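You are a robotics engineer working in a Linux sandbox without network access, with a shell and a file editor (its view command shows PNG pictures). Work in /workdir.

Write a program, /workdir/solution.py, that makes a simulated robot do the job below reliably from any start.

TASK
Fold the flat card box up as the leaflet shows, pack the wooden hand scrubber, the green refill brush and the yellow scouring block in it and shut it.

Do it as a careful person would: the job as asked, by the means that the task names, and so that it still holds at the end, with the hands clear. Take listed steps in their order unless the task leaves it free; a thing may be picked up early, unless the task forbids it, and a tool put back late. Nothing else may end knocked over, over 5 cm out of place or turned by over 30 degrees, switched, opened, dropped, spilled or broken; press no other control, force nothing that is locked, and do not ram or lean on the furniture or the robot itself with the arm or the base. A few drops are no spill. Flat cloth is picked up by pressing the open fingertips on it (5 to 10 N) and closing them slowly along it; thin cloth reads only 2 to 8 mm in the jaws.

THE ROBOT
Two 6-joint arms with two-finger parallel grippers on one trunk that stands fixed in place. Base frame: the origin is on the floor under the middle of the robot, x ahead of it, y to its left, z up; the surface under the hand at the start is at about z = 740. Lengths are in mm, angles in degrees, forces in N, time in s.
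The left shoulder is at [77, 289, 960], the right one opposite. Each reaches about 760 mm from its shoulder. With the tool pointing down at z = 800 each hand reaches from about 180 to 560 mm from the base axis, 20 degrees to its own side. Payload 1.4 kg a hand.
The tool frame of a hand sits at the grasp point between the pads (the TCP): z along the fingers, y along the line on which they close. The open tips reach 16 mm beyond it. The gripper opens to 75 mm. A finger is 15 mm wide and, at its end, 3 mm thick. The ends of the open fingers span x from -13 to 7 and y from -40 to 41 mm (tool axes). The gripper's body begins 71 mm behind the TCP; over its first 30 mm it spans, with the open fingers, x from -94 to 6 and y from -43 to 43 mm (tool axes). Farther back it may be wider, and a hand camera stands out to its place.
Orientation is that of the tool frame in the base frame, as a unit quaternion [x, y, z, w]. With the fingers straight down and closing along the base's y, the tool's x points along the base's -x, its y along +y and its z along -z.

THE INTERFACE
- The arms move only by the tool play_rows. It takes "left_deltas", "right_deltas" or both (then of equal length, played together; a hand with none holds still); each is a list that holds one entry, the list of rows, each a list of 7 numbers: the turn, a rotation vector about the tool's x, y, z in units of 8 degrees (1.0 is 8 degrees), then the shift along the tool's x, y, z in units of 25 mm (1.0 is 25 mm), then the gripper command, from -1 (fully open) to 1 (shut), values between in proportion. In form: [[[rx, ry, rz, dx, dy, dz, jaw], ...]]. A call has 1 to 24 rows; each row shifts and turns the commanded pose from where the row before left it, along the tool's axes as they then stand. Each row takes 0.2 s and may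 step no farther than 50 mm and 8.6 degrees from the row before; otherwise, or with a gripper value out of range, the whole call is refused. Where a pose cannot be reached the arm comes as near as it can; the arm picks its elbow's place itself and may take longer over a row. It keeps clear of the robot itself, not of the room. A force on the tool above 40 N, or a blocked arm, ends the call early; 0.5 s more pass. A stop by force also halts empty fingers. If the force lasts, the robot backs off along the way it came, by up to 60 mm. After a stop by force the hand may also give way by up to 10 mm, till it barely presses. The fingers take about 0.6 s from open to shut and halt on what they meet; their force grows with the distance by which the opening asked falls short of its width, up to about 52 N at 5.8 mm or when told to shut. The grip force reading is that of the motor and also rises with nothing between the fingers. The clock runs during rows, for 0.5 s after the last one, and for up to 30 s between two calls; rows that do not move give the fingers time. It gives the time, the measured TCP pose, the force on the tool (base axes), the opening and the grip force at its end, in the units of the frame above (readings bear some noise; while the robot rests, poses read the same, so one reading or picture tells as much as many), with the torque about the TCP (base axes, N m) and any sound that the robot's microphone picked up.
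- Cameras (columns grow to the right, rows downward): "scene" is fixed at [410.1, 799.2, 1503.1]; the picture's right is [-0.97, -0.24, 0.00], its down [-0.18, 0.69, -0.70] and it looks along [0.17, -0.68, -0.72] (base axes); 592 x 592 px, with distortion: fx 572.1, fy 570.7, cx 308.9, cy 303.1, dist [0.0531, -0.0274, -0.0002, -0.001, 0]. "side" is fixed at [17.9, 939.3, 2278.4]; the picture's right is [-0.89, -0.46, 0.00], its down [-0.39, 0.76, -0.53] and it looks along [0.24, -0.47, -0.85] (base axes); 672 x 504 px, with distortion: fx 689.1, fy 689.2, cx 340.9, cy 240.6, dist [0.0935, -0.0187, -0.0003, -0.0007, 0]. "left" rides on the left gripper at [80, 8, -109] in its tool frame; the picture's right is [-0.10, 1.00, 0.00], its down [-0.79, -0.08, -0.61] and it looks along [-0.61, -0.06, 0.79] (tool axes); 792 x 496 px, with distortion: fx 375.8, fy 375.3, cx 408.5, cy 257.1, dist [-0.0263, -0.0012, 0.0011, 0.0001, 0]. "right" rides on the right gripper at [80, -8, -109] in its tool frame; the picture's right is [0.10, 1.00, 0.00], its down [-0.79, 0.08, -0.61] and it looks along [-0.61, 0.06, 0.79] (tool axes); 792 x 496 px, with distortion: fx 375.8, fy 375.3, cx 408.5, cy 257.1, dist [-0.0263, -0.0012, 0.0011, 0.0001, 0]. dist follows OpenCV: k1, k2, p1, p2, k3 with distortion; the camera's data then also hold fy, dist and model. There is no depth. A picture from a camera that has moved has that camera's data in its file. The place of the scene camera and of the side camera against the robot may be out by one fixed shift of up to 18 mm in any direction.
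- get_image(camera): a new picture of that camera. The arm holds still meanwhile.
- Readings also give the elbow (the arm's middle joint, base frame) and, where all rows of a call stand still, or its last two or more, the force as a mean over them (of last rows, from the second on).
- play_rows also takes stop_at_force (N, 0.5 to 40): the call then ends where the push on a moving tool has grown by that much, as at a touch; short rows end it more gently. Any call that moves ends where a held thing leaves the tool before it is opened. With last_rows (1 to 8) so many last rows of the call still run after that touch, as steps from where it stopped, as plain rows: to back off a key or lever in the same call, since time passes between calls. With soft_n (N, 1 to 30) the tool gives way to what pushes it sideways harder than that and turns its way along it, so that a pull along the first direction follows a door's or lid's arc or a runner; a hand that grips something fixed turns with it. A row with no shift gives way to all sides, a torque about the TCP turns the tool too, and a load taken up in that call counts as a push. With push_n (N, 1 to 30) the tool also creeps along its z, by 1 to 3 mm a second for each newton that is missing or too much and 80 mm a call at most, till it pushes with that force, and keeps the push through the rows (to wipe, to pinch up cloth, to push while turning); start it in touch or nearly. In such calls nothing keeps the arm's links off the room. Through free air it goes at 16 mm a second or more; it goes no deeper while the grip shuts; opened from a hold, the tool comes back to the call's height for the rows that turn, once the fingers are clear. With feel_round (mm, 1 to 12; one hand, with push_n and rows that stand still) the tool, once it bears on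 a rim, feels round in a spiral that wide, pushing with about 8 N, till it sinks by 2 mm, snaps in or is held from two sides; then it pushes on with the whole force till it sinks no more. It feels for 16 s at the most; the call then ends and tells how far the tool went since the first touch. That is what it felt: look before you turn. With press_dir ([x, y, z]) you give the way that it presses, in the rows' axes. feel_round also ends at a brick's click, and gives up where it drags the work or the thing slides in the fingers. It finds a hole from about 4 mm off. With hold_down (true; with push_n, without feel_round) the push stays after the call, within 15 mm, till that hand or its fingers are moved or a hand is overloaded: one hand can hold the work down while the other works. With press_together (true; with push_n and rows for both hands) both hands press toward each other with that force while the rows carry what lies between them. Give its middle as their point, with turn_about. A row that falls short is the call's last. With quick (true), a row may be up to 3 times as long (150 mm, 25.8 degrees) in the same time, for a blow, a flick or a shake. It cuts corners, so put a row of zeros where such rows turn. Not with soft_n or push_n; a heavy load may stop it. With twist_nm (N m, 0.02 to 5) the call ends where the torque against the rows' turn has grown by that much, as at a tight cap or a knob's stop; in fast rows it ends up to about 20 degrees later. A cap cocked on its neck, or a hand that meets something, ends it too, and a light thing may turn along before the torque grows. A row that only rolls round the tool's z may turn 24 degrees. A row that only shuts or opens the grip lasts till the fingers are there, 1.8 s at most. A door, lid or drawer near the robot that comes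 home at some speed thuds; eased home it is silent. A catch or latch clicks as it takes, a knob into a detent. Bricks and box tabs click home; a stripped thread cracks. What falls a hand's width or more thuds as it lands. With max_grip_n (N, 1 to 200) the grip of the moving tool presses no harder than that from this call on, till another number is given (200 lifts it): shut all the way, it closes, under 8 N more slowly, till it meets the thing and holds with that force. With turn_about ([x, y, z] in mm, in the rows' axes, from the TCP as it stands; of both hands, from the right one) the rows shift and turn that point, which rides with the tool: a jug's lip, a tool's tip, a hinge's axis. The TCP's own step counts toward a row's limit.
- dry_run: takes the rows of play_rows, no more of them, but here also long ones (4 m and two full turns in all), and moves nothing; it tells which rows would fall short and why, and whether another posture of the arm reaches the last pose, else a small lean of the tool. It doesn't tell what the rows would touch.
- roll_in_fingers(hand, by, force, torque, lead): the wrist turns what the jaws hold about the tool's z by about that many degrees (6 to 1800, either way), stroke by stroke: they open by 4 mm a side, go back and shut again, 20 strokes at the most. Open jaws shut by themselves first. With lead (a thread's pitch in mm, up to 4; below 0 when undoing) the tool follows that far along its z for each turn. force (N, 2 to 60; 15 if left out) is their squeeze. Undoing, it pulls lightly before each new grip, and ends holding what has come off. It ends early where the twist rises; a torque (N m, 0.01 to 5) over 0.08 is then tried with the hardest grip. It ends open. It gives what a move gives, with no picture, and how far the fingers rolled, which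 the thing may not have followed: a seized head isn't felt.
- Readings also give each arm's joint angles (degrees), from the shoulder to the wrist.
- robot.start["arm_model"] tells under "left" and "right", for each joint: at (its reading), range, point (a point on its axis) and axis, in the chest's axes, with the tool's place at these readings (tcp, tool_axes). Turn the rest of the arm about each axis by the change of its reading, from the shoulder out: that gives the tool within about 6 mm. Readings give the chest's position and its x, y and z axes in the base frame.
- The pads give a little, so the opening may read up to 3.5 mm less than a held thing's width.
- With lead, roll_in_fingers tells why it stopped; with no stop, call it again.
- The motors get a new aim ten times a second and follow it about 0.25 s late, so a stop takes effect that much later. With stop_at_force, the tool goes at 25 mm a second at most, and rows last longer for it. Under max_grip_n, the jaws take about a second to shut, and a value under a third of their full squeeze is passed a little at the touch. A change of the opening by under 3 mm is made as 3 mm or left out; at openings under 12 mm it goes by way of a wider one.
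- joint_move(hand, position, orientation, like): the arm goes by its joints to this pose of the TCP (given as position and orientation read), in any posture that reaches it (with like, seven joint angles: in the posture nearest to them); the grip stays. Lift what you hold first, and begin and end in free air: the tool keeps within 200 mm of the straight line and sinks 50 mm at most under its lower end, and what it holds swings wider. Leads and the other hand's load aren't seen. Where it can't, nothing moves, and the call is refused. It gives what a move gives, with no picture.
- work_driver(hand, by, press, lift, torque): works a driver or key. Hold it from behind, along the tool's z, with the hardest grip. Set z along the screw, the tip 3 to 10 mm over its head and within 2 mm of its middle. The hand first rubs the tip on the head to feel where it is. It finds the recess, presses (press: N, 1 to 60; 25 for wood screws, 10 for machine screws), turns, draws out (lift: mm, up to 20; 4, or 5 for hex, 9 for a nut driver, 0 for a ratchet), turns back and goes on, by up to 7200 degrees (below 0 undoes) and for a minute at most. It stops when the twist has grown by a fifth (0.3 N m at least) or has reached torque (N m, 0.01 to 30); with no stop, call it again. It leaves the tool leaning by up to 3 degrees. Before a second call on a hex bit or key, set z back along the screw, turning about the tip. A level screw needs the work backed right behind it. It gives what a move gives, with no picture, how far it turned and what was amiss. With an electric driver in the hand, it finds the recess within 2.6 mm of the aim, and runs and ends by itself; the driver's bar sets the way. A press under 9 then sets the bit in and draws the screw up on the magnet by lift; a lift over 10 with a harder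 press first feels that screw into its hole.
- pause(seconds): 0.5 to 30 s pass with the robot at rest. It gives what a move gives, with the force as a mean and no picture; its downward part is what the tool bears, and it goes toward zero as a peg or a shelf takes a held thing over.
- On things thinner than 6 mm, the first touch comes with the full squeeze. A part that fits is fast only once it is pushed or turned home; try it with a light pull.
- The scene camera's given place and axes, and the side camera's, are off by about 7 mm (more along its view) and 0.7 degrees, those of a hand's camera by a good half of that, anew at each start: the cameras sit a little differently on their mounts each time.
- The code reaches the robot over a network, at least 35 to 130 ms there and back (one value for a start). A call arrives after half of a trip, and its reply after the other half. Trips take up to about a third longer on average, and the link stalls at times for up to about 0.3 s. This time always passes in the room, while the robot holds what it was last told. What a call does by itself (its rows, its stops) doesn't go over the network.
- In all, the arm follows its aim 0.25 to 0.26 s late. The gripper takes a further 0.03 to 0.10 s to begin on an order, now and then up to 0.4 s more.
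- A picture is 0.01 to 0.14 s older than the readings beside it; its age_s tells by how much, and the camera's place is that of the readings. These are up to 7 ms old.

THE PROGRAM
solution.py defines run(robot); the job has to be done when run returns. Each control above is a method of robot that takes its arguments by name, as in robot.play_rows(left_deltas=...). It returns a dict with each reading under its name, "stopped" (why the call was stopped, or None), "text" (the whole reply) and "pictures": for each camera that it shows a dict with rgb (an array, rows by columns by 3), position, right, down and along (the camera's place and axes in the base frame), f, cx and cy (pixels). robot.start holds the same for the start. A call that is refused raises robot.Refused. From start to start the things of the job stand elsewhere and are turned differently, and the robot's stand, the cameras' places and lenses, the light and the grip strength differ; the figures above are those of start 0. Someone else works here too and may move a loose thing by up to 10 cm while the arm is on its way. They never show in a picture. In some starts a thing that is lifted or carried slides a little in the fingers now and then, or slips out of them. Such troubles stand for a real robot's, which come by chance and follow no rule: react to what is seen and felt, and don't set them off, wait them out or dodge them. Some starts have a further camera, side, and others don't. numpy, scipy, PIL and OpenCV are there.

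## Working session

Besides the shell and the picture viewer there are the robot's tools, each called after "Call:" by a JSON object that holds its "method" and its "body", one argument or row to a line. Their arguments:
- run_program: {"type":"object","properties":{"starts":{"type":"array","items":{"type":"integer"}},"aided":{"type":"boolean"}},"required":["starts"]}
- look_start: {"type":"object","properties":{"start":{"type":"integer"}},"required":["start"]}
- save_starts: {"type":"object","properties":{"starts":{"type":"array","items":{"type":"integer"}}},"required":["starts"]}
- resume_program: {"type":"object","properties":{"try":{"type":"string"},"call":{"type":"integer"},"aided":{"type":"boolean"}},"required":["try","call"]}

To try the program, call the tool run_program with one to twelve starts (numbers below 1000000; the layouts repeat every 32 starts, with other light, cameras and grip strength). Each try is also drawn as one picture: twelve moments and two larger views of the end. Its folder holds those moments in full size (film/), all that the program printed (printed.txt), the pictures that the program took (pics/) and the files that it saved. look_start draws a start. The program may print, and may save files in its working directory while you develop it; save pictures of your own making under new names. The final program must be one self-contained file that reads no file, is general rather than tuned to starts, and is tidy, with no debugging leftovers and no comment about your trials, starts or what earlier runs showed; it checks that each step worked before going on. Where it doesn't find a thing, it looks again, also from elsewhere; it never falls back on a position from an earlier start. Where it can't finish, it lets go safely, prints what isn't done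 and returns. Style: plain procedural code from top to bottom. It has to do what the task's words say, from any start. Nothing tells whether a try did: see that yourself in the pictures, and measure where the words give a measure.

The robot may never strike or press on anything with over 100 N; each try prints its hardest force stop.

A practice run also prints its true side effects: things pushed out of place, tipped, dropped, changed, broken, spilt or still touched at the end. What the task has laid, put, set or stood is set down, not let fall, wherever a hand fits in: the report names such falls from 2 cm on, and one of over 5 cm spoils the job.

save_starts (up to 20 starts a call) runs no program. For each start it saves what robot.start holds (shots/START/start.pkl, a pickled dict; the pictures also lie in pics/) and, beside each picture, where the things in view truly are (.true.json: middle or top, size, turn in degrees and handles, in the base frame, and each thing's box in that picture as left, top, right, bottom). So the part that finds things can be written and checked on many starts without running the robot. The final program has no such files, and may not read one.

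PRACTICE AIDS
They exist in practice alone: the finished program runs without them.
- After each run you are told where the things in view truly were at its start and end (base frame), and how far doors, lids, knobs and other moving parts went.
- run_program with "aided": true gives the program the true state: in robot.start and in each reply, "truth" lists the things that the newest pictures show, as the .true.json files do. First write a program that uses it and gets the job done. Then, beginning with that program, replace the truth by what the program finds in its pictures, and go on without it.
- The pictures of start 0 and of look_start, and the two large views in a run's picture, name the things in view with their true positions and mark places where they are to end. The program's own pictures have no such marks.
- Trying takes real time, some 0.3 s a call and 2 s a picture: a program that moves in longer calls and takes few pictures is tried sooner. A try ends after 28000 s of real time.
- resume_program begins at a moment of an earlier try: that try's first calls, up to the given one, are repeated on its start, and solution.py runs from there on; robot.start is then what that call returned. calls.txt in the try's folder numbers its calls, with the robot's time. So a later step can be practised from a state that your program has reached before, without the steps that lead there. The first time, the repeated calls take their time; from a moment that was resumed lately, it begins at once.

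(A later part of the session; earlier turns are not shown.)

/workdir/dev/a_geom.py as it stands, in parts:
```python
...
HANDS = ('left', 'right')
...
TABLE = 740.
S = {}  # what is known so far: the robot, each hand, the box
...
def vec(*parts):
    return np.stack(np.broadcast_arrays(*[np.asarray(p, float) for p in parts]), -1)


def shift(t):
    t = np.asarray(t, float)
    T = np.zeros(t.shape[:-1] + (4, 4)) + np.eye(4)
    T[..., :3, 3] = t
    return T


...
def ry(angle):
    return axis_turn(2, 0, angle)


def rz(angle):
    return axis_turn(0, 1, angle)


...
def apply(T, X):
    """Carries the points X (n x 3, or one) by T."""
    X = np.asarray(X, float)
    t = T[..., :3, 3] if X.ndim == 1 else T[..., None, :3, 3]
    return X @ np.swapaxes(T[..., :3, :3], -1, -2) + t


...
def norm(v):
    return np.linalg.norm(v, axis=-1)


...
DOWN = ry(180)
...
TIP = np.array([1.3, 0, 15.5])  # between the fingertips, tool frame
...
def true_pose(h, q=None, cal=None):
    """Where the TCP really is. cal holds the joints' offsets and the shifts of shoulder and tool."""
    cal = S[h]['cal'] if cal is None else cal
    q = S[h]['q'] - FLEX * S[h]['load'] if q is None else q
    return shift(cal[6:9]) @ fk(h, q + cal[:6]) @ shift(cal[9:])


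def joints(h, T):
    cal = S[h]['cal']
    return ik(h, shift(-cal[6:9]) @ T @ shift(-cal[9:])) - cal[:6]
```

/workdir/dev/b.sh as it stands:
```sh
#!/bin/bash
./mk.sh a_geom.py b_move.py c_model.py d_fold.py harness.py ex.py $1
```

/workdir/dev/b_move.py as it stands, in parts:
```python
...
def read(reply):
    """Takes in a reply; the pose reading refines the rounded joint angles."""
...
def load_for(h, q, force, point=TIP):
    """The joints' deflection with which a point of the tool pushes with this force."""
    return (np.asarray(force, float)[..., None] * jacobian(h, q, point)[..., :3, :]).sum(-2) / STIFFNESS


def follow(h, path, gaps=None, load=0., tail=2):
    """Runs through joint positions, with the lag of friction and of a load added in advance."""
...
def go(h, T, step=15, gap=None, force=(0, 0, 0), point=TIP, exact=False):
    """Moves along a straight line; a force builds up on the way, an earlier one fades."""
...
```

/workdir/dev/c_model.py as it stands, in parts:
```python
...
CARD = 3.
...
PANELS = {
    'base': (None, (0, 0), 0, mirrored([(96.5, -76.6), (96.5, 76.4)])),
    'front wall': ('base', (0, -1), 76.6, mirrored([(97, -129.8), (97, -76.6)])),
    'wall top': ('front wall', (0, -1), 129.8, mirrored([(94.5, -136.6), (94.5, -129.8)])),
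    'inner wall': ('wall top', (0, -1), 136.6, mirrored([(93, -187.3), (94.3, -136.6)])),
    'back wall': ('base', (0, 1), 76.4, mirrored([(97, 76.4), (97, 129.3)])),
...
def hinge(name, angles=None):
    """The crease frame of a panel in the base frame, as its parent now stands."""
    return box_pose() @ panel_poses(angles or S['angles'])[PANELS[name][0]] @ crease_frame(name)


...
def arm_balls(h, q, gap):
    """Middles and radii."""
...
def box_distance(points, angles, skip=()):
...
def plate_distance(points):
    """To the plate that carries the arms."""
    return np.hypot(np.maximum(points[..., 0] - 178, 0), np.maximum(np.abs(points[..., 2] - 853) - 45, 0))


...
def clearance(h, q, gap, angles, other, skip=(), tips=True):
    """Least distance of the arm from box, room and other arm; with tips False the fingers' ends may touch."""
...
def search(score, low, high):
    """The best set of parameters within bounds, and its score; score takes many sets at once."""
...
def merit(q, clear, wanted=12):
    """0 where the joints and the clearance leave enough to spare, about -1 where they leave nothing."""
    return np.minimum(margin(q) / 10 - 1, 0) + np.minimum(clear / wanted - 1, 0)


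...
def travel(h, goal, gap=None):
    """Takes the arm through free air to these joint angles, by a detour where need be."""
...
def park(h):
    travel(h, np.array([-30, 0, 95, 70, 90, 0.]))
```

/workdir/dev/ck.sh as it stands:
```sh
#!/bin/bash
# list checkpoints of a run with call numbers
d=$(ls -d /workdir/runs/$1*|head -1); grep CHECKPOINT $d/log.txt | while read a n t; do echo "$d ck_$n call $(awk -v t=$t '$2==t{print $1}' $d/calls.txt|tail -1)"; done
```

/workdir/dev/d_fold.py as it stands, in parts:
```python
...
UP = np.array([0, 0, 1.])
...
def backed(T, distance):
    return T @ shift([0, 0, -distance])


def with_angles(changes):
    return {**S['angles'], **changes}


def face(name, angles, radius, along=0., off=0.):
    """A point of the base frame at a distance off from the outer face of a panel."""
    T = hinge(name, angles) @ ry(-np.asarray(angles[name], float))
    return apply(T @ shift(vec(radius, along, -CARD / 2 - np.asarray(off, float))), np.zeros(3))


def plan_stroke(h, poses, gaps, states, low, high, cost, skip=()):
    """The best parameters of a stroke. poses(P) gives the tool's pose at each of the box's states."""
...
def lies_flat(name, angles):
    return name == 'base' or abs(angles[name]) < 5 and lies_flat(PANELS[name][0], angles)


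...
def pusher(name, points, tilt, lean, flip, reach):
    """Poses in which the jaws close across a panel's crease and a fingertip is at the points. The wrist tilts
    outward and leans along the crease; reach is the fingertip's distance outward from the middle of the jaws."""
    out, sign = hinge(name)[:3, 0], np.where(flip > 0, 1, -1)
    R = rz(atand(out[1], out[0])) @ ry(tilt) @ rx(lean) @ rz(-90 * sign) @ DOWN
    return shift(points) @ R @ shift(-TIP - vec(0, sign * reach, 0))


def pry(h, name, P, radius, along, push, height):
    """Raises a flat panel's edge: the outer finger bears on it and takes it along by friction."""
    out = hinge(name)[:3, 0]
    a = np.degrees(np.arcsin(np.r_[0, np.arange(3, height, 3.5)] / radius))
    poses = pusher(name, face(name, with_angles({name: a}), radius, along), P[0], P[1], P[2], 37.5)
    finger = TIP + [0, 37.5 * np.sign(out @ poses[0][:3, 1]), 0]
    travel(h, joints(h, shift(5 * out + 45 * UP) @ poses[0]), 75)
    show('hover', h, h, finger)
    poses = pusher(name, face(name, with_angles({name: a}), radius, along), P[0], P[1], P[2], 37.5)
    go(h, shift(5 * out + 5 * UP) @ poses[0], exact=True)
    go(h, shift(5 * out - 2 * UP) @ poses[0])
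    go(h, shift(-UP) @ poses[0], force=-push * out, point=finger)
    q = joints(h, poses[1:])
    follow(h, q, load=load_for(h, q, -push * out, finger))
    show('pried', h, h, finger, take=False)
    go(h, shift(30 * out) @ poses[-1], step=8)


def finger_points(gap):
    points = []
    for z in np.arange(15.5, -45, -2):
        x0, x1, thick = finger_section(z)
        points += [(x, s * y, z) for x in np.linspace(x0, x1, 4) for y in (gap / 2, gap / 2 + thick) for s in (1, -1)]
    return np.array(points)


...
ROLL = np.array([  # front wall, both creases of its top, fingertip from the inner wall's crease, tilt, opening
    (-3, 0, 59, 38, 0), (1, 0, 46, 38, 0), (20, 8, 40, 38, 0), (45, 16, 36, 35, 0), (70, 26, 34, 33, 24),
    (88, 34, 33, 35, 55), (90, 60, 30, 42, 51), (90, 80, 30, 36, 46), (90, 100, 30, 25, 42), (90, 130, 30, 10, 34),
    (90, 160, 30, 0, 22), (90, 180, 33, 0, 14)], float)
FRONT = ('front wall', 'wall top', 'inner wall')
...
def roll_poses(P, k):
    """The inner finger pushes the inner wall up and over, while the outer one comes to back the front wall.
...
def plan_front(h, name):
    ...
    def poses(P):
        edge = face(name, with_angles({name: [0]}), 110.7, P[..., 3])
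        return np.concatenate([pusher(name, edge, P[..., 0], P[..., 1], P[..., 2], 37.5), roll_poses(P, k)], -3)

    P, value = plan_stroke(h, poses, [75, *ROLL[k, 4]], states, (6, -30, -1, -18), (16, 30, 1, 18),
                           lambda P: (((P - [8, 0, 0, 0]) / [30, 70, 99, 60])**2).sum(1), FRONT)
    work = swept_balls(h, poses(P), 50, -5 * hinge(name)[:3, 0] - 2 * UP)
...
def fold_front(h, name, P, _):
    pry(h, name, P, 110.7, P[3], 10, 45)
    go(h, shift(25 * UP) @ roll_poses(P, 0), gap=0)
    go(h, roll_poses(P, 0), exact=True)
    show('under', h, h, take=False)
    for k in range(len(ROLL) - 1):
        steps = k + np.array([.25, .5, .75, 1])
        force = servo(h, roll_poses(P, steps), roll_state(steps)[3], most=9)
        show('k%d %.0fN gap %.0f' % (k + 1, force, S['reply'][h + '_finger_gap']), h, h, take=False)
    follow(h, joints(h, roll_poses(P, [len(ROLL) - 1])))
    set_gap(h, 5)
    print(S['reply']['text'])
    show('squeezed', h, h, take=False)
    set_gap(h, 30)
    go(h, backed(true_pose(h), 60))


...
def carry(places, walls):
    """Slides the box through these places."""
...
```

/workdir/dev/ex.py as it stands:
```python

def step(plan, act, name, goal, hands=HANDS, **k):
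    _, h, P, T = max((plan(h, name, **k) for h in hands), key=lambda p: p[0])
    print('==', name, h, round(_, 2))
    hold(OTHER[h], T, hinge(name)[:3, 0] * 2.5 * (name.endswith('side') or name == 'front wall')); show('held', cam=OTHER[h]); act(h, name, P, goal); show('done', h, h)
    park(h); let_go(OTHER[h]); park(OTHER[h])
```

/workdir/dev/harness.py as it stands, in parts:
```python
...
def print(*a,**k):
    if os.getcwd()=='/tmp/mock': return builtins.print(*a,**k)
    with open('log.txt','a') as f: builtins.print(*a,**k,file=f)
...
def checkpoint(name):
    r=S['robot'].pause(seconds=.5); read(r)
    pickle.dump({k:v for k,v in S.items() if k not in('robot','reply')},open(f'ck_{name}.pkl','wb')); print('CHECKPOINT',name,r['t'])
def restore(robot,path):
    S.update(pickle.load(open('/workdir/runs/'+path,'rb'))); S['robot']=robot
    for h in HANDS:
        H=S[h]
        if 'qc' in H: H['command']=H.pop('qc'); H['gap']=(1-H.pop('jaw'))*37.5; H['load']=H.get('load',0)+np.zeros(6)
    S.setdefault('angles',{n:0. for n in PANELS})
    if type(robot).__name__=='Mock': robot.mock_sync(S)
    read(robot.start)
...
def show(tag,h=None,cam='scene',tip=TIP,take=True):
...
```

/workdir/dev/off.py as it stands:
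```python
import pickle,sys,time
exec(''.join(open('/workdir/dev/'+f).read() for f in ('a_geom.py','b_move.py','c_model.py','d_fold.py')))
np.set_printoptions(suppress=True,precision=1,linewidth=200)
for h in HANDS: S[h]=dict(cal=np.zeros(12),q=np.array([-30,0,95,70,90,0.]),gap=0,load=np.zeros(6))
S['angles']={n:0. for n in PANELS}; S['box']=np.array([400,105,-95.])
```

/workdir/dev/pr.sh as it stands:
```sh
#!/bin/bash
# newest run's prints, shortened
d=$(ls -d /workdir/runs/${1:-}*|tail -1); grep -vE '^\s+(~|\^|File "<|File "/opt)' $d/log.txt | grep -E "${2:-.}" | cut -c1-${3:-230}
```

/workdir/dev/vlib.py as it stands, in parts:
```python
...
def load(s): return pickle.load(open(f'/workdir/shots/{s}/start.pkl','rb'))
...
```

View /tmp/a.png

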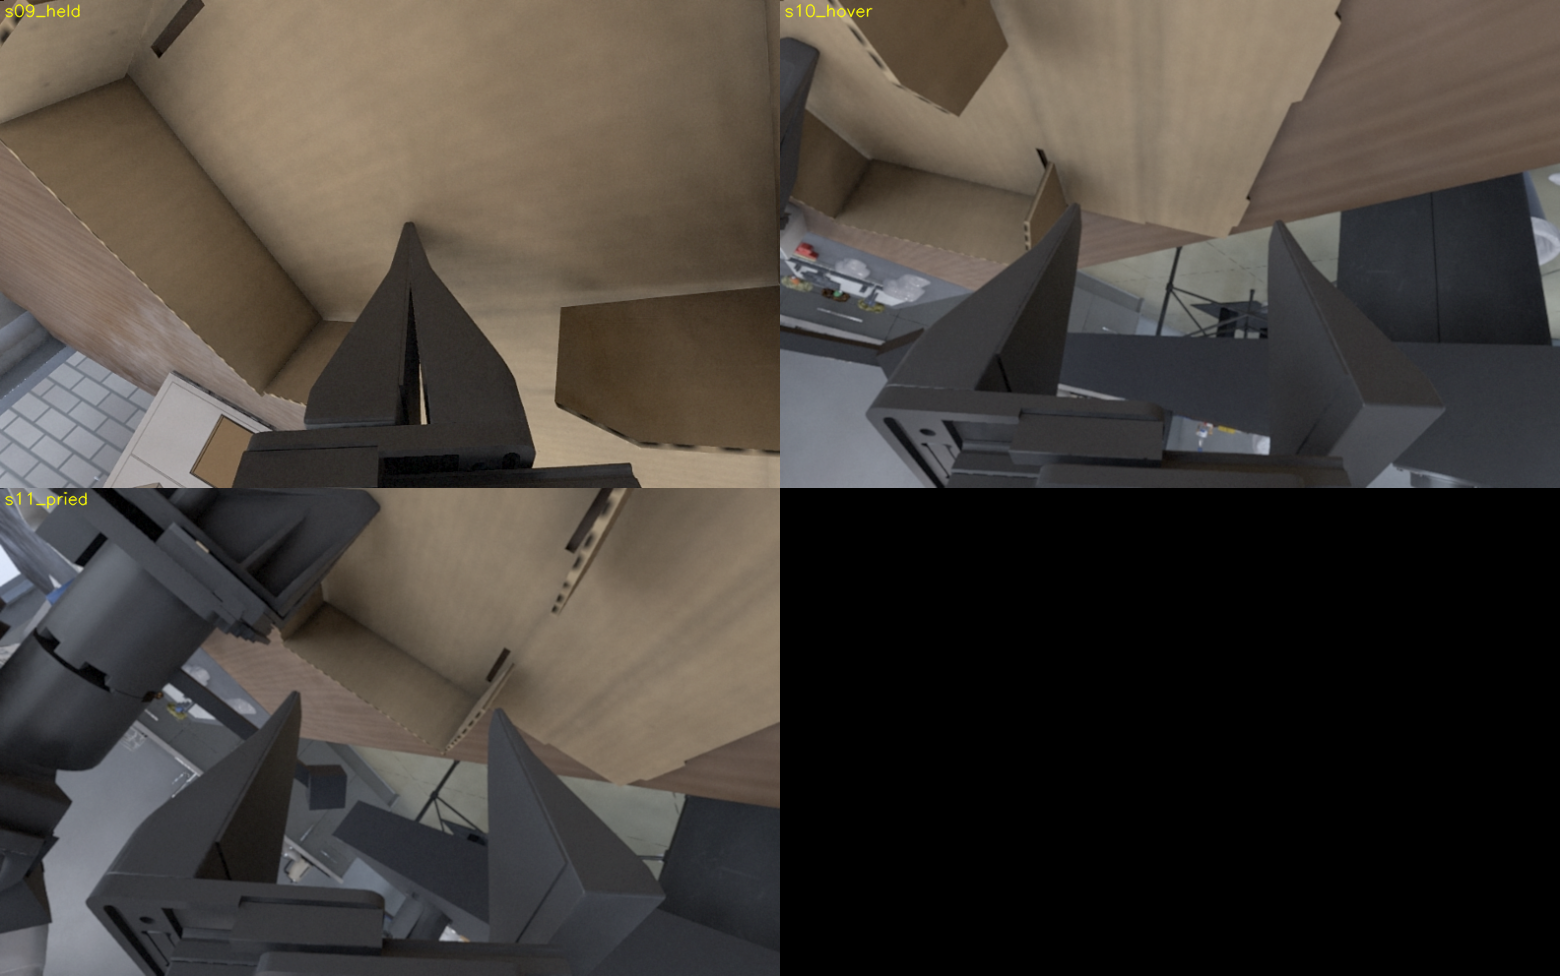

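View /workdir/runs/029_start12/film.png

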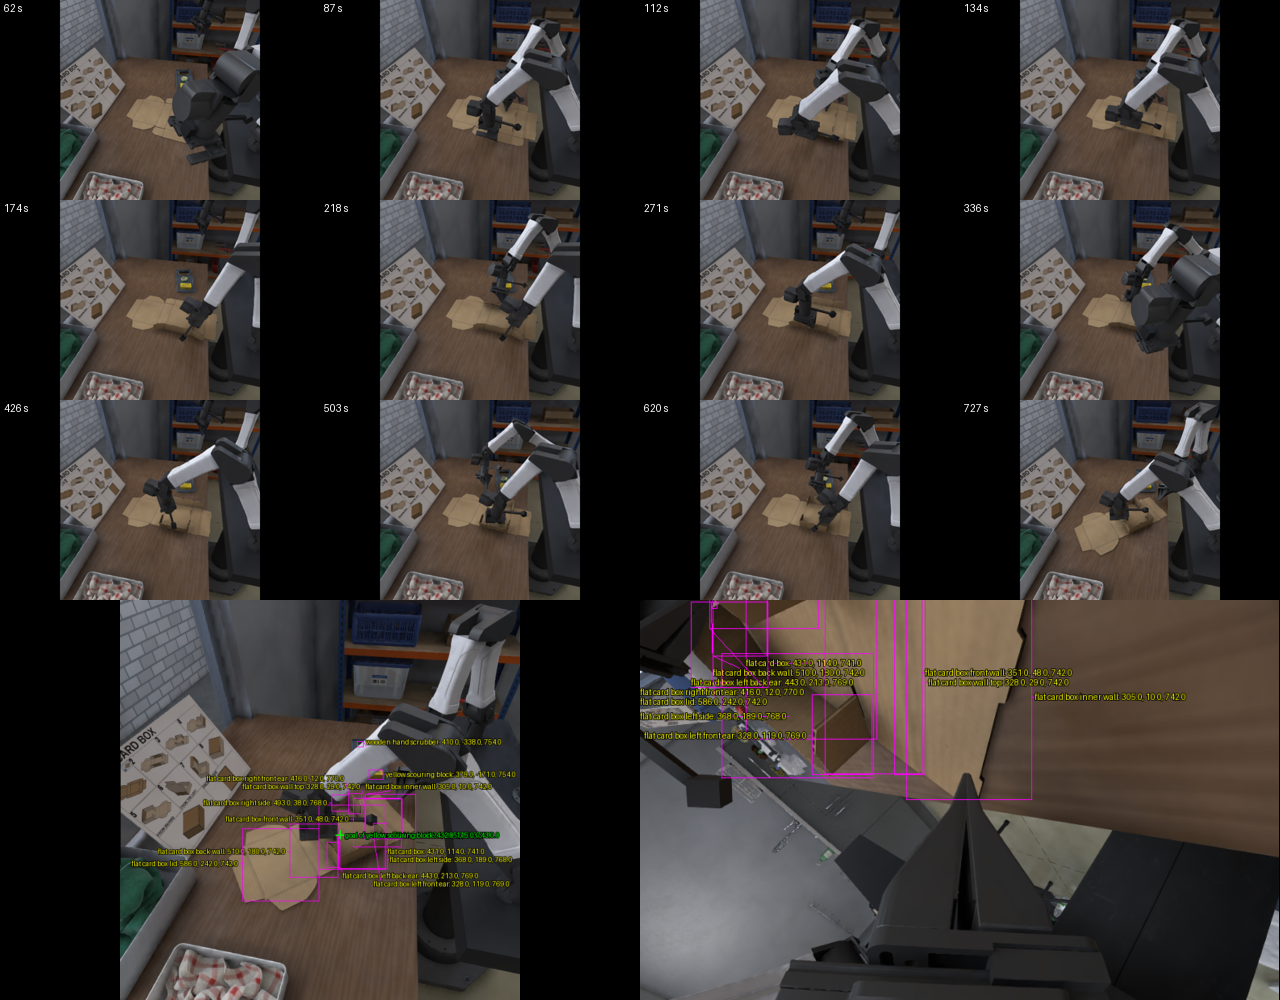

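```bash
cd /workdir/dev
cat > /tmp/t1.py <<'E'
exec(open('off.py').read())
ck=pickle.load(open('/workdir/runs/029_start12/ck_turned.pkl','rb')); S.update(ck)
print({h:S[h]['cal'].round(1) for h in HANDS})
P=np.array([10,-30,1,10.])
for T in (roll_poses(P,0), shift(25*UP)@roll_poses(P,0)):
    q=joints('right',T); m,r=arm_balls('right',q,0); m=m-S['right']['cal'][6:9]
    d=plate_distance(m)-r; i=np.argsort(d)[:3]; print(q.round(),d[i],m[i],r[i])
    m0,_=arm_balls('right',q-S['right']['cal'][:6],0); m0=m0-S['right']['cal'][6:9]; d=plate_distance(m0)-r; i=np.argsort(d)[:3]; print('  read frame',d[i],m0[i],r[i])
E
python3 /tmp/t1.py; cat body0.py | head -50
```

```text
{'left': array([ -0.2,  -0.5,  -0.1,  -3.1,  -0.1,   3.5, -12.7,   3.3,  -0.6,   0.1,  -0.8,   0.7]), 'right': array([-0.4,  0.1,  0.3,  1. , -1.1,  0.6,  6.7, -2.6, -0.6,  0.1,  0.9,  0.2])}
[ 46.  29. 154. -44.  65. -86.] [-2.5  5.1 11.8] [[ 193.5  -66.3  829.9]
 [ 196.4 -160.3  943.5]
 [ 203.6  -41.8  822.1]] [18.  44.  13.8]
  read frame [ 0.3  5.7 14.9] [[ 196.3  -62.8  830.8]
 [ 196.4 -158.4  944.2]
 [ 206.6  -38.2  823.6]] [18.  44.  13.8]
[ 46.  21. 154. -36.  65. -86.] [-2.5 11.8 13.8] [[193.5 -66.3 854.9]
 [203.6 -41.8 847.1]
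 [209.8 -52.7 871.5]] [18.  13.8 18. ]
  read frame [ 0.2 14.8 15.9] [[196.2 -62.9 856. ]
 [206.6 -38.3 848.8]
 [211.9 -49.3 873.3]] [18.  13.8 18. ]
import sys
from vlib import *
from arm import *
def boxv(lo,hi): return np.array([[x,y,z] for x in (lo[0],hi[0]) for y in (lo[1],hi[1]) for z in (lo[2],hi[2])],float)
def parts(gap=75):
    g=gap/2; P=[]
    for s in (1,-1):
        P.append(np.array([(7,g,15.5),(-4,g,15.5),(7,g+2.4,15.5),(-4,g+2.4,15.5),(8.6,g+7,-13),(-26,g+7,-13),(8.6,g,-13),(-26,g,-13)])*[1,s,1])
        P.append(np.array([(8.6,g+7,-13),(-26,g+7,-13),(8.6,g,-13),(-26,g,-13),(10,g,-70),(10,g+28,-70),(-70,g,-70),(-70,g+28,-70)])*[1,s,1])
    P.append(boxv((-94,-43,-101),(6,43,-71))); P.append(boxv((-74,-30,-200),(-14,30,-101))); P.append(boxv((68,-12,-121),(92,12,-97)))
    return P
ims=[]
for a in sys.argv[1:]:
    n,cam,h=a.split(','); s=load(int(n)); p=s['pictures'][cam]; k=3
    im=cv2.resize((255*(p['rgb'][...,::-1]/255.)**.6).astype(np.uint8),None,fx=k,fy=k,interpolation=cv2.INTER_CUBIC)
    q=np.array(s[h+'_joint angles'])[JIDX]; t,R,_,J=fk(h,q)
    for V in parts():
        uv=(proj(p,V@R.T+t)+.5)*k; cv2.polylines(im,[cv2.convexHull(uv.astype(np.int32))],True,(0,255,255),1)
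    for u in (proj(p,J)+.5)*k: cv2.circle(im,tuple(u.astype(int)),3,(0,0,255),-1)
    c=(proj(p,t+R@[-20,0,-120])*k).astype(int); im=cv2.copyMakeBorder(im,400,400,400,400,0)
    w=int(200*k*p['f']/np.linalg.norm(t+R@[-20,0,-120]-p['position']))
    ims.append(cv2.resize(im[c[1]+400-w:c[1]+400+w,c[0]+400-w:c[0]+400+w],(500,500),interpolation=cv2.INTER_AREA))
cv2.imwrite('/tmp/a.png',np.vstack([np.hstack(ims[i:i+3]) for i in range(0,len(ims),3)]))
```

```bash
cd /workdir/dev; python3 - <<'E'
import re
s=open('c_model.py').read()
s=s.replace("np.maximum(points[..., 0] - 178, 0)","np.maximum(points[..., 0] - 196, 0)")
open('c_model.py','w').write(s)
s=open('d_fold.py').read()
s=s.replace("""        edge = face(name, with_angles({name: [0]}), 110.7, P[..., 3])
        return np.concatenate([pusher(name, edge, P[..., 0], P[..., 1], P[..., 2], 37.5), roll_poses(P, k)], -3)

    P, value = plan_stroke(h, poses, [75, *ROLL[k, 4]], states, (6, -30, -1, -18), (16, 30, 1, 18),
                           lambda P: (((P - [8, 0, 0, 0]) / [30, 70, 99, 60])**2).sum(1), FRONT)""",
"""        edge = face(name, with_angles({name: [0]}), 110.7, P[..., 3])
        return np.concatenate([pusher(name, edge, P[..., 0], P[..., 1], P[..., 2], 37.5), roll_poses(P, k)], -3)

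    P, value = plan_stroke(h, poses, [75, *ROLL[k, 4]], states, (6, -12, -1, -18), (16, 12, 1, 18),
                           lambda P: (((P - [8, 0, 0, 0]) / [30, 40, 99, 60])**2).sum(1), FRONT)""")
open('d_fold.py','w').write(s)
E
cat > /tmp/t1.py <<'E'
exec(open('off.py').read())
import builtins
_p=print
def print(*a,**k): pass
S['angles'].update({n:87. for n in PANELS if 'side' in n or 'ear' in n})
for yaw in (20,0,-20,-40,-60,-90):
  for x in (380,440,500):
    o='yaw %d x %d:'%(yaw,x)
    for y in (40,120,200,280):
        S['box']=np.array([x,y,yaw*1.])
        v=max((plan_front(h,'front wall') for h in (('right',) if yaw>-50 else HANDS)),key=lambda p:p[0])
        o+='  y%d %s %.2f'%(y,v[1][0],v[0])
    _p(o,flush=True)
E
time python3 /tmp/t1.py
```

```text
yaw 20 x 380:  y40 r -0.38  y120 r -0.30  y200 r -1.25  y280 r -4.54
yaw 20 x 440:  y40 r -0.44  y120 r -0.35  y200 r -5.98  y280 r -5.05
yaw 20 x 500:  y40 r -1.48  y120 r -4.96  y200 r -6.35  y280 r -8.19
yaw 0 x 380:  y40 r -0.19  y120 r -0.20  y200 r -0.32  y280 r -3.69
yaw 0 x 440:  y40 r -0.20  y120 r -0.26  y200 r -2.98  y280 r -6.18
yaw 0 x 500:  y40 r -0.31  y120 r -3.30  y200 r -3.51  y280 r -9.24
yaw -20 x 380:  y40 r -0.23  y120 r -0.23  y200 r -0.34  y280 r -7.08
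yaw -20 x 440:  y40 r -0.26  y120 r -0.27  y200 r -1.53  y280 r -9.37
yaw -20 x 500:  y40 r -0.42  y120 r -1.45  y200 r -5.31  y280 r -15.10
yaw -40 x 380:  y40 r -4.88  y120 r -4.85  y200 r -4.84  y280 r -6.59
yaw -40 x 440:  y40 r -0.63  y120 r -0.47  y200 r -4.55  y280 r -13.42
yaw -40 x 500:  y40 r -0.68  y120 r -2.10  y200 r -8.33  y280 r -17.39
yaw -60 x 380:  y40 r -7.81  y120 r -7.65  y200 r -7.85  y280 r -7.79
yaw -60 x 440:  y40 r -4.96  y120 r -4.98  y200 r -5.34  y280 r -6.99
yaw -60 x 500:  y40 r -0.42  y120 r -0.42  y200 l -2.48  y280 l -3.31
yaw -90 x 380:  y40 r -8.46  y120 r -8.46  y200 l -9.88  y280 l -11.28
yaw -90 x 440:  y40 r -9.17  y120 r -8.93  y200 r -8.66  y280 l -10.70
yaw -90 x 500:  y40 r -9.26  y120 r -8.42  y200 l -9.36  y280 l -9.71
real	3m5.250s
user	2m3.874s
sys	1m1.409s
```

```bash
cd /workdir/dev; python3 - <<'E'
s=open('d_fold.py').read()
old=s[s.index("def pry(h"):s.index("def finger_points")]
new='''def pry(h, name, P, radius, along, push, height):
    """Raises a flat panel's edge: the outer finger bears on it and takes it along by friction."""
    out = hinge(name)[:3, 0]
    a = np.degrees(np.arcsin(np.r_[0, np.arange(3, height, 3.5)] / radius))
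    poses = pusher(name, face(name, with_angles({name: a}), radius, along), P[0], P[1], P[2], 37.5)
    finger = TIP + [0, 37.5 * np.sign(out @ poses[0][:3, 1]), 0]
    travel(h, joints(h, shift(5 * out + 45 * UP) @ poses[0]), 75)
    show('hover', h, h, finger)
    poses = pusher(name, face(name, with_angles({name: a}), radius, along), P[0], P[1], P[2], 37.5)
    go(h, shift(5 * out + 5 * UP) @ poses[0], exact=True)
    go(h, shift(5 * out - 2 * UP) @ poses[0])
    show('down', h, None, finger, take=False)
    go(h, shift(-UP) @ poses[0], force=-push * out, point=finger)
    show('bears', h, h, finger, take=False)
    q = joints(h, poses[1:])
    for i in range(0, len(q), 4):
        follow(h, q[i:i + 4], load=load_for(h, q[i:i + 4], -push * out, finger))
        show('pried', h, h, finger, take=False)
    go(h, shift(30 * out) @ poses[-1], step=8)
    show('off', h, h, finger)


'''
s=s.replace(old,new)
s=s.replace("pry(h, name, P, 110.7, P[3], 10, 45)","pry(h, 'wall top', P, 57.5, P[3], 10, 46)")
s+='''

# ---------------------------------------------------------------- sliding the box

def slide_poses(places, P):
    """The open fingertips on the card. The parameters: their place on it, the roll, the lean across them."""
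    boxes = shift(vec(places[..., 0], places[..., 1], TABLE)) @ rz(places[..., 2])
    return boxes @ shift(vec(P[..., 0], P[..., 1], CARD)) @ rz(P[..., 2]) @ ry(P[..., 3]) @ DOWN @ shift(-TIP)


def plan_slide(h, places, low, high):
    flat = [name for name in PANELS if lies_flat(name, S['angles'])]

    def score(P):
        T = slide_poses(places[np.linspace(0, len(places) - 1, 5).astype(int), None], P)
        q = joints(h, T)
        clear = np.min([clearance(h, joints(h, backed(T[0], d)), 75, S['angles'], None, flat, False) for d in (0, 30)], 0)
        tips = box_distance(apply(T[0], TIP + [[0, -39, 0], [0, 39, 0]]), S['angles'], flat).min(-1)
        middles, radii = arm_balls(h, q, 75)
        clear = np.min([clear, tips - 6, (plate_distance(middles) - radii).min((0, 2))], 0)
        return (merit(q, clear).min(0) + merit(joints(h, backed(T[[0, -1]], 70)), 99).min(0)
                - 3 * (np.abs(np.diff(q, axis=0)).max((0, 2)) > 100) - (P[:, 3] / 50)**2 - (norm(P[:, :2] - [0, 50]) / 200)**2)

    return search(score, (*low, -180, -30), (*high, 180, 30))


def slide(place, low=(-45, -30), high=(45, 40), press=12):
    n = int(max(norm((place - S['box'])[:2]) / 5, abs(place[2] - S['box'][2]) / 2.5)) + 2
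    places = np.linspace(S['box'], place, n)
    P, value, h = max([(*plan_slide(h, places, low, high), h) for h in HANDS], key=lambda plan: plan[1])
    print('slide', h, P.round(), round(value, 2))
    path = slide_poses(places, P)
    travel(h, joints(h, backed(path[0], 70)), 75)
    go(h, backed(path[0], 5), exact=True)
    force = -press * UP
    go(h, path[0], step=2, force=force)
    show('pressed', h, h, take=False)
    for chunk in np.array_split(path[1:], (n + 4) // 6) + [path[-1:]] * 2:
        q = joints(h, chunk)
        follow(h, q, load=load_for(h, q, force))
        lag = (apply(chunk[-1], TIP) - apply(true_pose(h), TIP)) * [1, 1, 0]
        force += .15 * lag
        show('lag %s F %s' % (lag, force), h, h, take=False)
    T = true_pose(h)
    go(h, shift(5 * UP) @ T, step=2)
    go(h, backed(T, 70))
    S['box'] = place
    park(h)
'''
open('d_fold.py','w').write(s)
E
cat > e15.py <<'E'


def run(robot):
    restore(robot, '029_start12/ck_turned.pkl')
    slide(np.array([405, 140, -15.])); show('slid'); checkpoint('turned')
    step(plan_front, fold_front, 'front wall', 0, ['right'])
    show('front'); checkpoint('front')
E
./b.sh e15.py; python3 mock.py 12 2>&1 | cut -c1-150 | tail -42
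```

```text
bears box [370, 119, 741] -96.0 t0  tip [  15.2 -111.8   16.5] F [-0.4 -0.3 -0.2]
pried box [370, 119, 741] -96.0 t0  tip [  16.8 -109.7   36.6] F [-0.4 -0.3 -0.2]
pried box [370, 119, 741] -96.0 t0  tip [  15.  -105.    50.4] F [-0.4 -0.3 -0.2]
pried box [370, 119, 741] -96.0 t0  tip [ 13.5 -95.3  64.4] F [-0.4 -0.3 -0.2]
pried box [370, 119, 741] -96.0 t0  tip [  10.6 -100.    61.1] F [-0.4 -0.3 -0.2]
off box [370, 119, 741] -96.0 t0  tip [   0.2 -196.8   45.6] F [-0.4 -0.3 -0.2]
under box [370, 119, 741] -96.0 t0  tip [   0.2 -195.3    4. ] F [-0.4 -0.3 -0.2]
k1 0N gap 0 box [370, 119, 741] -96.0 t0  tip [  -0.1 -182.9    3.8] F [-0.4 -0.3 -0.2]
k2 0N gap 0 box [370, 119, 741] -96.0 t0  tip [  -0.1 -169.9   38.4] F [-0.4 -0.3 -0.2]
k3 0N gap 0 box [370, 119, 741] -96.0 t0  tip [   0.3 -138.3   75.2] F [-0.4 -0.3 -0.2]
k4 0N gap 24 box [370, 119, 741] -96.0 t0  tip [   0.1 -105.3   85.2] F [-0.4 -0.3 -0.2]
k5 0N gap 55 box [370, 119, 741] -96.0 t0  tip [  0.2 -84.3  74.9] F [-0.4 -0.3 -0.2]
k6 0N gap 51 box [370, 119, 741] -96.0 t0  tip [ -0.5 -67.3  61.1] F [-0.4 -0.3 -0.2]
k7 0N gap 46 box [370, 119, 741] -96.0 t0  tip [  0.3 -61.9  54.5] F [-0.4 -0.3 -0.2]
k8 0N gap 42 box [370, 119, 741] -96.0 t0  tip [  0.2 -60.4  47.9] F [-0.4 -0.3 -0.2]
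k9 0N gap 34 box [370, 119, 741] -96.0 t0  tip [  0.2 -62.3  37.6] F [-0.4 -0.3 -0.2]
k10 0N gap 22 box [370, 119, 741] -96.0 t0  tip [  0.2 -67.8  28.7] F [-0.4 -0.3 -0.2]
k11 0N gap 14 box [370, 119, 741] -96.0 t0  tip [  0.2 -73.8  21.7] F [-0.4 -0.3 -0.2]
t: 0.0
left_position: [270.2, 43.1, 952.4]
left_orientation: [0.006, 1.0, 0.001, 0.005]
left_wrist_force: [0.2, -0.1, -0.4]
left_wrist_torque: [-0.01, -0.01, 0.03]
left_finger_gap: 75.1
left_gripper_force: 0.0
left_joint angles: [45.6, 19.5, 0.0, 87.7, 72.4, 90.5, 44.9]
left_elbow: [136.1, 223.2, 1209.0]
right_position: [295.7, -154.2, 998.0]
right_orientation: [-0.003, 1.0, 0.005, -0.001]
right_wrist_force: [-0.5, -0.2, -0.2]
right_wrist_torque: [0.0, 0.01, 0.06]
right_finger_gap: 75.1
right_gripper_force: 0.0
right_joint angles: [27.3, 9.4, 0.0, 90.4, 80.0, 89.4, 26.9]
right_elbow: [116.2, -270.9, 1220.0]
chest position: [0.1, 0.0, 960.0]
chest axes: [[1.0, 0.0, 0.0], [0.0, 1.0, 0.0], [0.0, 0.0, 1.0]]
squeezed box [370, 119, 741] -96.0 t0  tip [  0.2 -73.8  21.7] F [-0.4 -0.3 -0.2]
done box [370, 119, 741] -96.0 t0  tip [  0.2 -73.8  81.7] F [-0.4 -0.3 -0.2]
front box [370, 119, 741] -96.0 t0 
CHECKPOINT front 0.0
calls 62 rows 405
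```

Call:
{"method": "resume_program", "body": {
  "try": "029_start12",
  "call": 390,
  "aided": true
}}

```text
start 12: the program crashed; ended at 764 s after 57 calls; force stops 0; side effects: order box is still touched; picture: runs/030_start12/film.png
truly, at the start (base frame, mm): flat card box middle [370.0, 119.0, 741.0], turned -96.0 degrees; wooden hand scrubber middle [410.0, -338.0, 754.0], turned 14.0 degrees; flat card box inside top [372.0, 119.0, 743.0], turned -96.0 degrees; green refill brush middle [397.0, -254.0, 754.0], turned -170.0 degrees; yellow scouring block middle [379.0, -171.0, 754.0], turned 7.0 degrees; flat card box right front ear middle [255.0, 7.0, 741.0], turned to -0.0 degrees (shut 90.0, open 0.0); flat card box front wall middle [267.0, 130.0, 741.0], turned to -0.0 degrees (shut 90.0, open 0.0); flat card box right side middle [357.0, -3.0, 741.0], turned to 0.0 degrees (shut 90.0, open 0.0); flat card box wall top middle [237.0, 133.0, 741.0], turned to -0.0 degrees (shut 90.0, open 0.0); flat card box inner wall middle [208.0, 136.0, 741.0], turned to -0.0 degrees (shut 90.0, open 0.0); flat card box right back ear middle [459.0, -14.0, 741.0], turned to 0.0 degrees (shut 90.0, open 0.0); grey order tray middle [395.0, -254.0, 746.0], turned 10.0 degrees; flat card box left front ear middle [281.0, 252.0, 741.0], turned to -0.0 degrees (shut 90.0, open 0.0); flat card box back wall middle [473.0, 108.0, 741.0], turned to -0.0 degrees (shut 90.0, open 0.0); flat card box left side middle [383.0, 242.0, 741.0], turned to 0.0 degrees (shut 90.0, open 0.0); flat card box left back ear middle [485.0, 231.0, 741.0], turned to 0.0 degrees (shut 90.0, open 0.0)
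truly, at the end (base frame, mm): flat card box middle [388.0, 130.0, 741.0], turned -47.0 degrees; wooden hand scrubber middle [410.0, -338.0, 754.0], turned 14.0 degrees; flat card box inside top [389.0, 131.0, 743.0], turned -47.0 degrees; green refill brush middle [397.0, -254.0, 754.0], turned -170.0 degrees; yellow scouring block middle [379.0, -171.0, 754.0], turned 7.0 degrees; flat card box back wall middle [463.0, 201.0, 742.0], turned to 0.0 degrees (shut 90.0, open 0.0); flat card box inner wall middle [273.0, 22.0, 759.0], turned to 5.4 degrees (shut 90.0, open 0.0); flat card box left back ear middle [395.0, 230.0, 769.0], turned to 89.7 degrees (shut 90.0, open 0.0); flat card box right back ear middle [490.0, 131.0, 770.0], turned to 86.9 degrees (shut 90.0, open 0.0); flat card box wall top middle [291.0, 39.0, 743.0], turned to 26.9 degrees (shut 90.0, open 0.0); flat card box front wall middle [313.0, 60.0, 742.0], turned to 0.1 degrees (shut 90.0, open 0.0); flat card box left side middle [321.0, 202.0, 768.0], turned to 87.3 degrees (shut 90.0, open 0.0); flat card box right side middle [455.0, 58.0, 768.0], turned to 85.4 degrees (shut 90.0, open 0.0); flat card box lid middle [535.0, 268.0, 742.0], turned to -0.0 degrees (shut 90.0, open 0.0); flat card box right front ear middle [380.0, 27.0, 770.0], turned to 83.8 degrees (shut 90.0, open 0.0); flat card box left front ear middle [286.0, 128.0, 769.0], turned to 84.7 degrees (shut 90.0, open 0.0)
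truly, parts that move: flat card box right front ear turns from 90 (shut) to 0 (open) degrees: -0 at the start, -0 to 84.1 on the way, 83.8 at the end; flat card box front wall turns from 90 (shut) to 0 (open) degrees: -0 at the start, -0 to 4.4 on the way, 0.1 at the end; flat card box right side turns from 90 (shut) to 0 (open) degrees: 0 at the start, 0 to 90.3 on the way, 85.4 at the end; flat card box wall top turns from 90 (shut) to 0 (open) degrees: -0 at the start, -0 to 26.9 on the way, 26.9 at the end; flat card box inner wall turns from 90 (shut) to 0 (open) degrees: -0 at the start, -0 to 7.7 on the way, 5.4 at the end; flat card box right back ear turns from 90 (shut) to 0 (open) degrees: 0 at the start, 0 to 87.2 on the way, 86.9 at the end; flat card box left front ear turns from 90 (shut) to 0 (open) degrees: -0 at the start, -0 to 85 on the way, 84.7 at the end; flat card box back wall turns from 90 (shut) to 0 (open) degrees: -0 at the start, -0.4 to -0 on the way, 0 at the end
Traceback (most recent call last):
  File "solution.py", line 917, in run
    step(plan_front, fold_front, 'front wall', 0, ['right'])
    ~~~~^^^^^^^^^^^^^^^^^^^^^^^^^^^^^^^^^^^^^^^^^^^^^^^^^^^^
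  File "solution.py", line 909, in step
    hold(OTHER[h], T, hinge(name)[:3, 0] * 2.5 * (name.endswith('side') or name == 'front wall')); show('held', cam=OTHER[h]); act(h, name, P, goal); show('done', h, h)
                                                                                                                               ~~~^^^^^^^^^^^^^^^^^^
  File "solution.py", line 771, in fold_front
    go(h, shift(25 * UP) @ roll_poses(P, 0), gap=0)
    ~~^^^^^^^^^^^^^^^^^^^^^^^^^^^^^^^^^^^^^^^^^^^^^
  File "solution.py", line 272, in go
    follow(h, path, None if gap is None else [gap], load)
    ~~~~~~^^^^^^^^^^^^^^^^^^^^^^^^^^^^^^^^^^^^^^^^^^^^^^^
  File "solution.py", line 247, in follow
    send(h, commands + commands[-1:] * tail, gaps)
    ~~~~^^^^^^^^^^^^^^^^^^^^^^^^^^^^^^^^^^^^^^^^^^
  File "solution.py", line 229, in send
    raise Setback(f'the {h} arm was held up')
<run_path>.Setback: the right arm was held up
```

```bash
cd /workdir/dev; ./pr.sh 030 . 200; ./ck.sh 030
```

```text
slide left [ -1.  40. -82.   0.] -0.0
pressed box [431, 115, 741] -50.0 t0 LS=87 RS=86 LF=85 RF=84 LB=90 RB=87 tip [-3.3 38.   5.9] F [-6.5 -2.3 15.9]
lag [-14.2   6.5  -0. ] F [ -2.1   1.  -12. ] box [431, 115, 741] -50.0 t0 LS=87 RS=86 LF=85 RF=84 LB=90 RB=87 tip [-7.2 44.4  8. ] F [ 4.6  2.1 11.3]
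lag [-20.9   9.2  -0. ] F [ -5.3   2.4 -12. ] box [421, 117, 741] -49.0 t0 LS=87 RS=86 LF=85 RF=84 LB=90 RB=87 tip [-20.4  43.7   9.2] F [ 6.   3.2 11.6]
lag [ 1.2 -1.3 -0. ] F [ -5.1   2.2 -12. ] box [387, 131, 741] -47.0 t0 LS=87 RS=85 LF=85 RF=84 LB=90 RB=87 tip [-61.6  28.1   5.1] F [ 6.5  2.5 12. ]
lag [-0.1  0.5 -0. ] F [ -5.1   2.2 -12. ] box [387, 131, 741] -47.0 t0 LS=87 RS=85 LF=85 RF=84 LB=90 RB=87 tip [-59.4  28.    5.8] F [ 0.5 -1.2 15.8]
lag [-0.3  0.6 -0. ] F [ -5.1   2.3 -12. ] box [387, 131, 741] -47.0 t0 LS=87 RS=85 LF=85 RF=84 LB=90 RB=87 tip [-59.2  28.    5.9] F [ 1.7 -0.8 16.8]
slid box [387, 131, 742] -47.0 t0 LS=87 LF=85 LB=90 RB=87 MOVED
CHECKPOINT turned 720.3
hold left [-14.  15.  58.   5.  53.] -0.29
front wall right [ 9. -6. -1.  4.] -4.63
== front wall right -4.92
felt 25.0 1 [-0.8, 5.0, 25.0]
held box [387, 131, 741] -47.0 t0 LS=87 RS=85 LF=85 RF=84 LB=90 RB=87
hover box [387, 131, 741] -47.0 t0 LS=87 RS=85 LF=85 RF=84 LB=90 RB=87 tip [   1.1 -195.2   42.7] F [ 0.6 -0.4  0.9]
down tip [   4.  -192.4    0.1] F [ 1.6 -1.2  8.6]
bears box [388, 130, 741] -47.0 t0 LS=87 RS=85 LF=85 RF=84 LB=90 RB=87 tip [   7.7 -190.7   -1.2] F [  0.5 -17.3   5.7]
pried box [388, 131, 741] -47.0 t0 LS=87 RS=85 LF=85 RF=84 LB=90 RB=87 FW=2 WT=1 tip [   6.5 -190.     6.6] F [  1.4 -11.1  -3.5]
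pried box [388, 131, 741] -47.0 t0 LS=87 RS=85 LF=85 RF=84 LB=90 RB=87 FW=4 WT=8 IW=8 tip [   6.4 -186.5   23.4] F [  1.2 -13.   -2.3]
pried box [388, 131, 741] -47.0 t0 LS=87 RS=85 LF=85 RF=84 LB=90 RB=87 WT=27 IW=5 tip [   2.  -105.4   67.1] F [ 0.1  0.6 -0.8]
pried box [388, 131, 741] -47.0 t0 LS=87 RS=85 LF=85 RF=84 LB=90 RB=87 WT=27 IW=5 tip [ -1.  -90.2  68.6] F [-0.5 -2.7  0.5]
off box [388, 130, 741] -47.0 t0 LS=87 RS=85 LF=85 RF=84 LB=90 RB=87 WT=27 IW=5 tip [   1.4 -199.7   43.4] F [ 1.   4.1 -1.5]
STOP None ["right hand out of reach, approached as far as the arm can: row 5 (row 5: the arm would meet the robot's body; short by 9.0 mm and 1.0 degrees)"]
/workdir/runs/030_start12 ck_turned call 415
```

```bash
cd /workdir/dev
python3 - <<'E'
s=open('d_fold.py').read()
s=s[:s.index("\n\n# ---------------------------------------------------------------- sliding the box")]+"\n"
s=s.replace("""    for i in range(0, len(q), 4):
        follow(h, q[i:i + 4], load=load_for(h, q[i:i + 4], -push * out, finger))
        show('pried', h, h, finger, take=False)
""","""    push = np.interp(a[1:], [8, 30], [10, push])[:, None]
    for i in range(0, len(q), 4):
        follow(h, q[i:i + 4], load=load_for(h, q[i:i + 4], -push[i:i + 4] * out, finger))
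        show('pried', h, h, finger, take=False)
""").replace("force=-push * out, point=finger","force=-10 * out, point=finger").replace("pry(h, 'wall top', P, 57.5, P[3], 10, 46)","pry(h, 'wall top', P, 57.5, P[3], 5, 46)")
open('d_fold.py','w').write(s)
E
cat > e15.py <<'E'


def run(robot):
    restore(robot, '029_start12/ck_turned.pkl')
    carry(list(np.linspace(S['box'], [415, 130, -12], 14)), ['left side', 'right side']); show('carried'); checkpoint('turned')
    step(plan_front, fold_front, 'front wall', 0, ['right'])
    show('front'); checkpoint('front')
E
./b.sh e15.py; python3 mock.py 12 2>&1 | cut -c1-150 | tail -1
```

```text
calls 57 rows 362
```

Call:
{"method": "resume_program", "body": {
  "try": "029_start12",
  "call": 390,
  "aided": true
}}

```text
start 12: the program ran to its end; ended at 801 s after 92 calls; force stops 0; side effects: none; picture: runs/031_start12/film.png
truly, at the start (base frame, mm): flat card box middle [370.0, 119.0, 741.0], turned -96.0 degrees; wooden hand scrubber middle [410.0, -338.0, 754.0], turned 14.0 degrees; flat card box inside top [372.0, 119.0, 743.0], turned -96.0 degrees; green refill brush middle [397.0, -254.0, 754.0], turned -170.0 degrees; yellow scouring block middle [379.0, -171.0, 754.0], turned 7.0 degrees; flat card box right front ear middle [255.0, 7.0, 741.0], turned to -0.0 degrees (shut 90.0, open 0.0); flat card box front wall middle [267.0, 130.0, 741.0], turned to -0.0 degrees (shut 90.0, open 0.0); flat card box right side middle [357.0, -3.0, 741.0], turned to 0.0 degrees (shut 90.0, open 0.0); flat card box wall top middle [237.0, 133.0, 741.0], turned to -0.0 degrees (shut 90.0, open 0.0); flat card box inner wall middle [208.0, 136.0, 741.0], turned to -0.0 degrees (shut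 90.0, open 0.0); flat card box right back ear middle [459.0, -14.0, 741.0], turned to 0.0 degrees (shut 90.0, open 0.0); grey order tray middle [395.0, -254.0, 746.0], turned 10.0 degrees; flat card box left front ear middle [281.0, 252.0, 741.0], turned to -0.0 degrees (shut 90.0, open 0.0); flat card box back wall middle [473.0, 108.0, 741.0], turned to -0.0 degrees (shut 90.0, open 0.0); flat card box left side middle [383.0, 242.0, 741.0], turned to 0.0 degrees (shut 90.0, open 0.0); flat card box left back ear middle [485.0, 231.0, 741.0], turned to 0.0 degrees (shut 90.0, open 0.0)
truly, at the end (base frame, mm): flat card box middle [415.0, 128.0, 742.0], turned -12.0 degrees; wooden hand scrubber middle [410.0, -338.0, 754.0], turned 14.0 degrees; flat card box inside top [415.0, 130.0, 743.0], turned -12.0 degrees; green refill brush middle [397.0, -254.0, 754.0], turned -170.0 degrees; yellow scouring block middle [379.0, -171.0, 754.0], turned 7.0 degrees; flat card box left lid wing middle [349.0, 352.0, 742.0], turned to 0.0 degrees (shut 90.0, open 0.0); flat card box lid flap middle [477.0, 416.0, 742.0], turned to 0.0 degrees (shut 90.0, open 0.0); grey order tray middle [395.0, -254.0, 746.0], turned 10.0 degrees; flat card box lid middle [458.0, 325.0, 742.0], turned to -0.1 degrees (shut 90.0, open 0.0); flat card box left back ear middle [363.0, 214.0, 770.0], turned to 89.9 degrees (shut 90.0, open 0.0); flat card box back wall middle [437.0, 229.0, 742.0], turned to 0.1 degrees (shut 90.0, open 0.0); flat card box left side middle [319.0, 149.0, 768.0], turned to 86.9 degrees (shut 90.0, open 0.0); tea towel middle [591.0, 582.0, 760.0], its own corners [[704.0, 507.0, 769.0], [704.0, 656.0, 745.0], [490.0, 656.0, 745.0], [482.0, 511.0, 764.0]],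 25% lying open; flat card box right lid wing middle [568.0, 304.0, 742.0], turned to 0.4 degrees (shut 90.0, open 0.0); white towel tub middle [593.0, 580.0, 765.0], turned -90.0 degrees; flat card box right back ear middle [499.0, 187.0, 770.0], turned to 87.0 degrees (shut 90.0, open 0.0)
truly, parts that move: flat card box right front ear turns from 90 (shut) to 0 (open) degrees: -0 at the start, -0 to 84.1 on the way, 84 at the end; flat card box front wall turns from 90 (shut) to 0 (open) degrees: -0 at the start, -0 to 11.9 on the way, 0.2 at the end; flat card box right side turns from 90 (shut) to 0 (open) degrees: 0 at the start, 0 to 85.6 on the way, 85.5 at the end; flat card box wall top turns from 90 (shut) to 0 (open) degrees: -0 at the start, -0.1 to 13.7 on the way, -0.1 at the end; flat card box inner wall turns from 90 (shut) to 0 (open) degrees: -0 at the start, -0 to 12.7 on the way, -0 at the end; flat card box right back ear turns from 90 (shut) to 0 (open) degrees: 0 at the start, 0 to 87.1 on the way, 87 at the end; flat card box left front ear turns from 90 (shut) to 0 (open) degrees: -0 at the start, -0 to 85 on the way, 85 at the end; flat card box back wall turns from 90 (shut) to 0 (open) degrees: -0 at the start, -0.5 to 0.1 on the way, 0.1 at the end
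```

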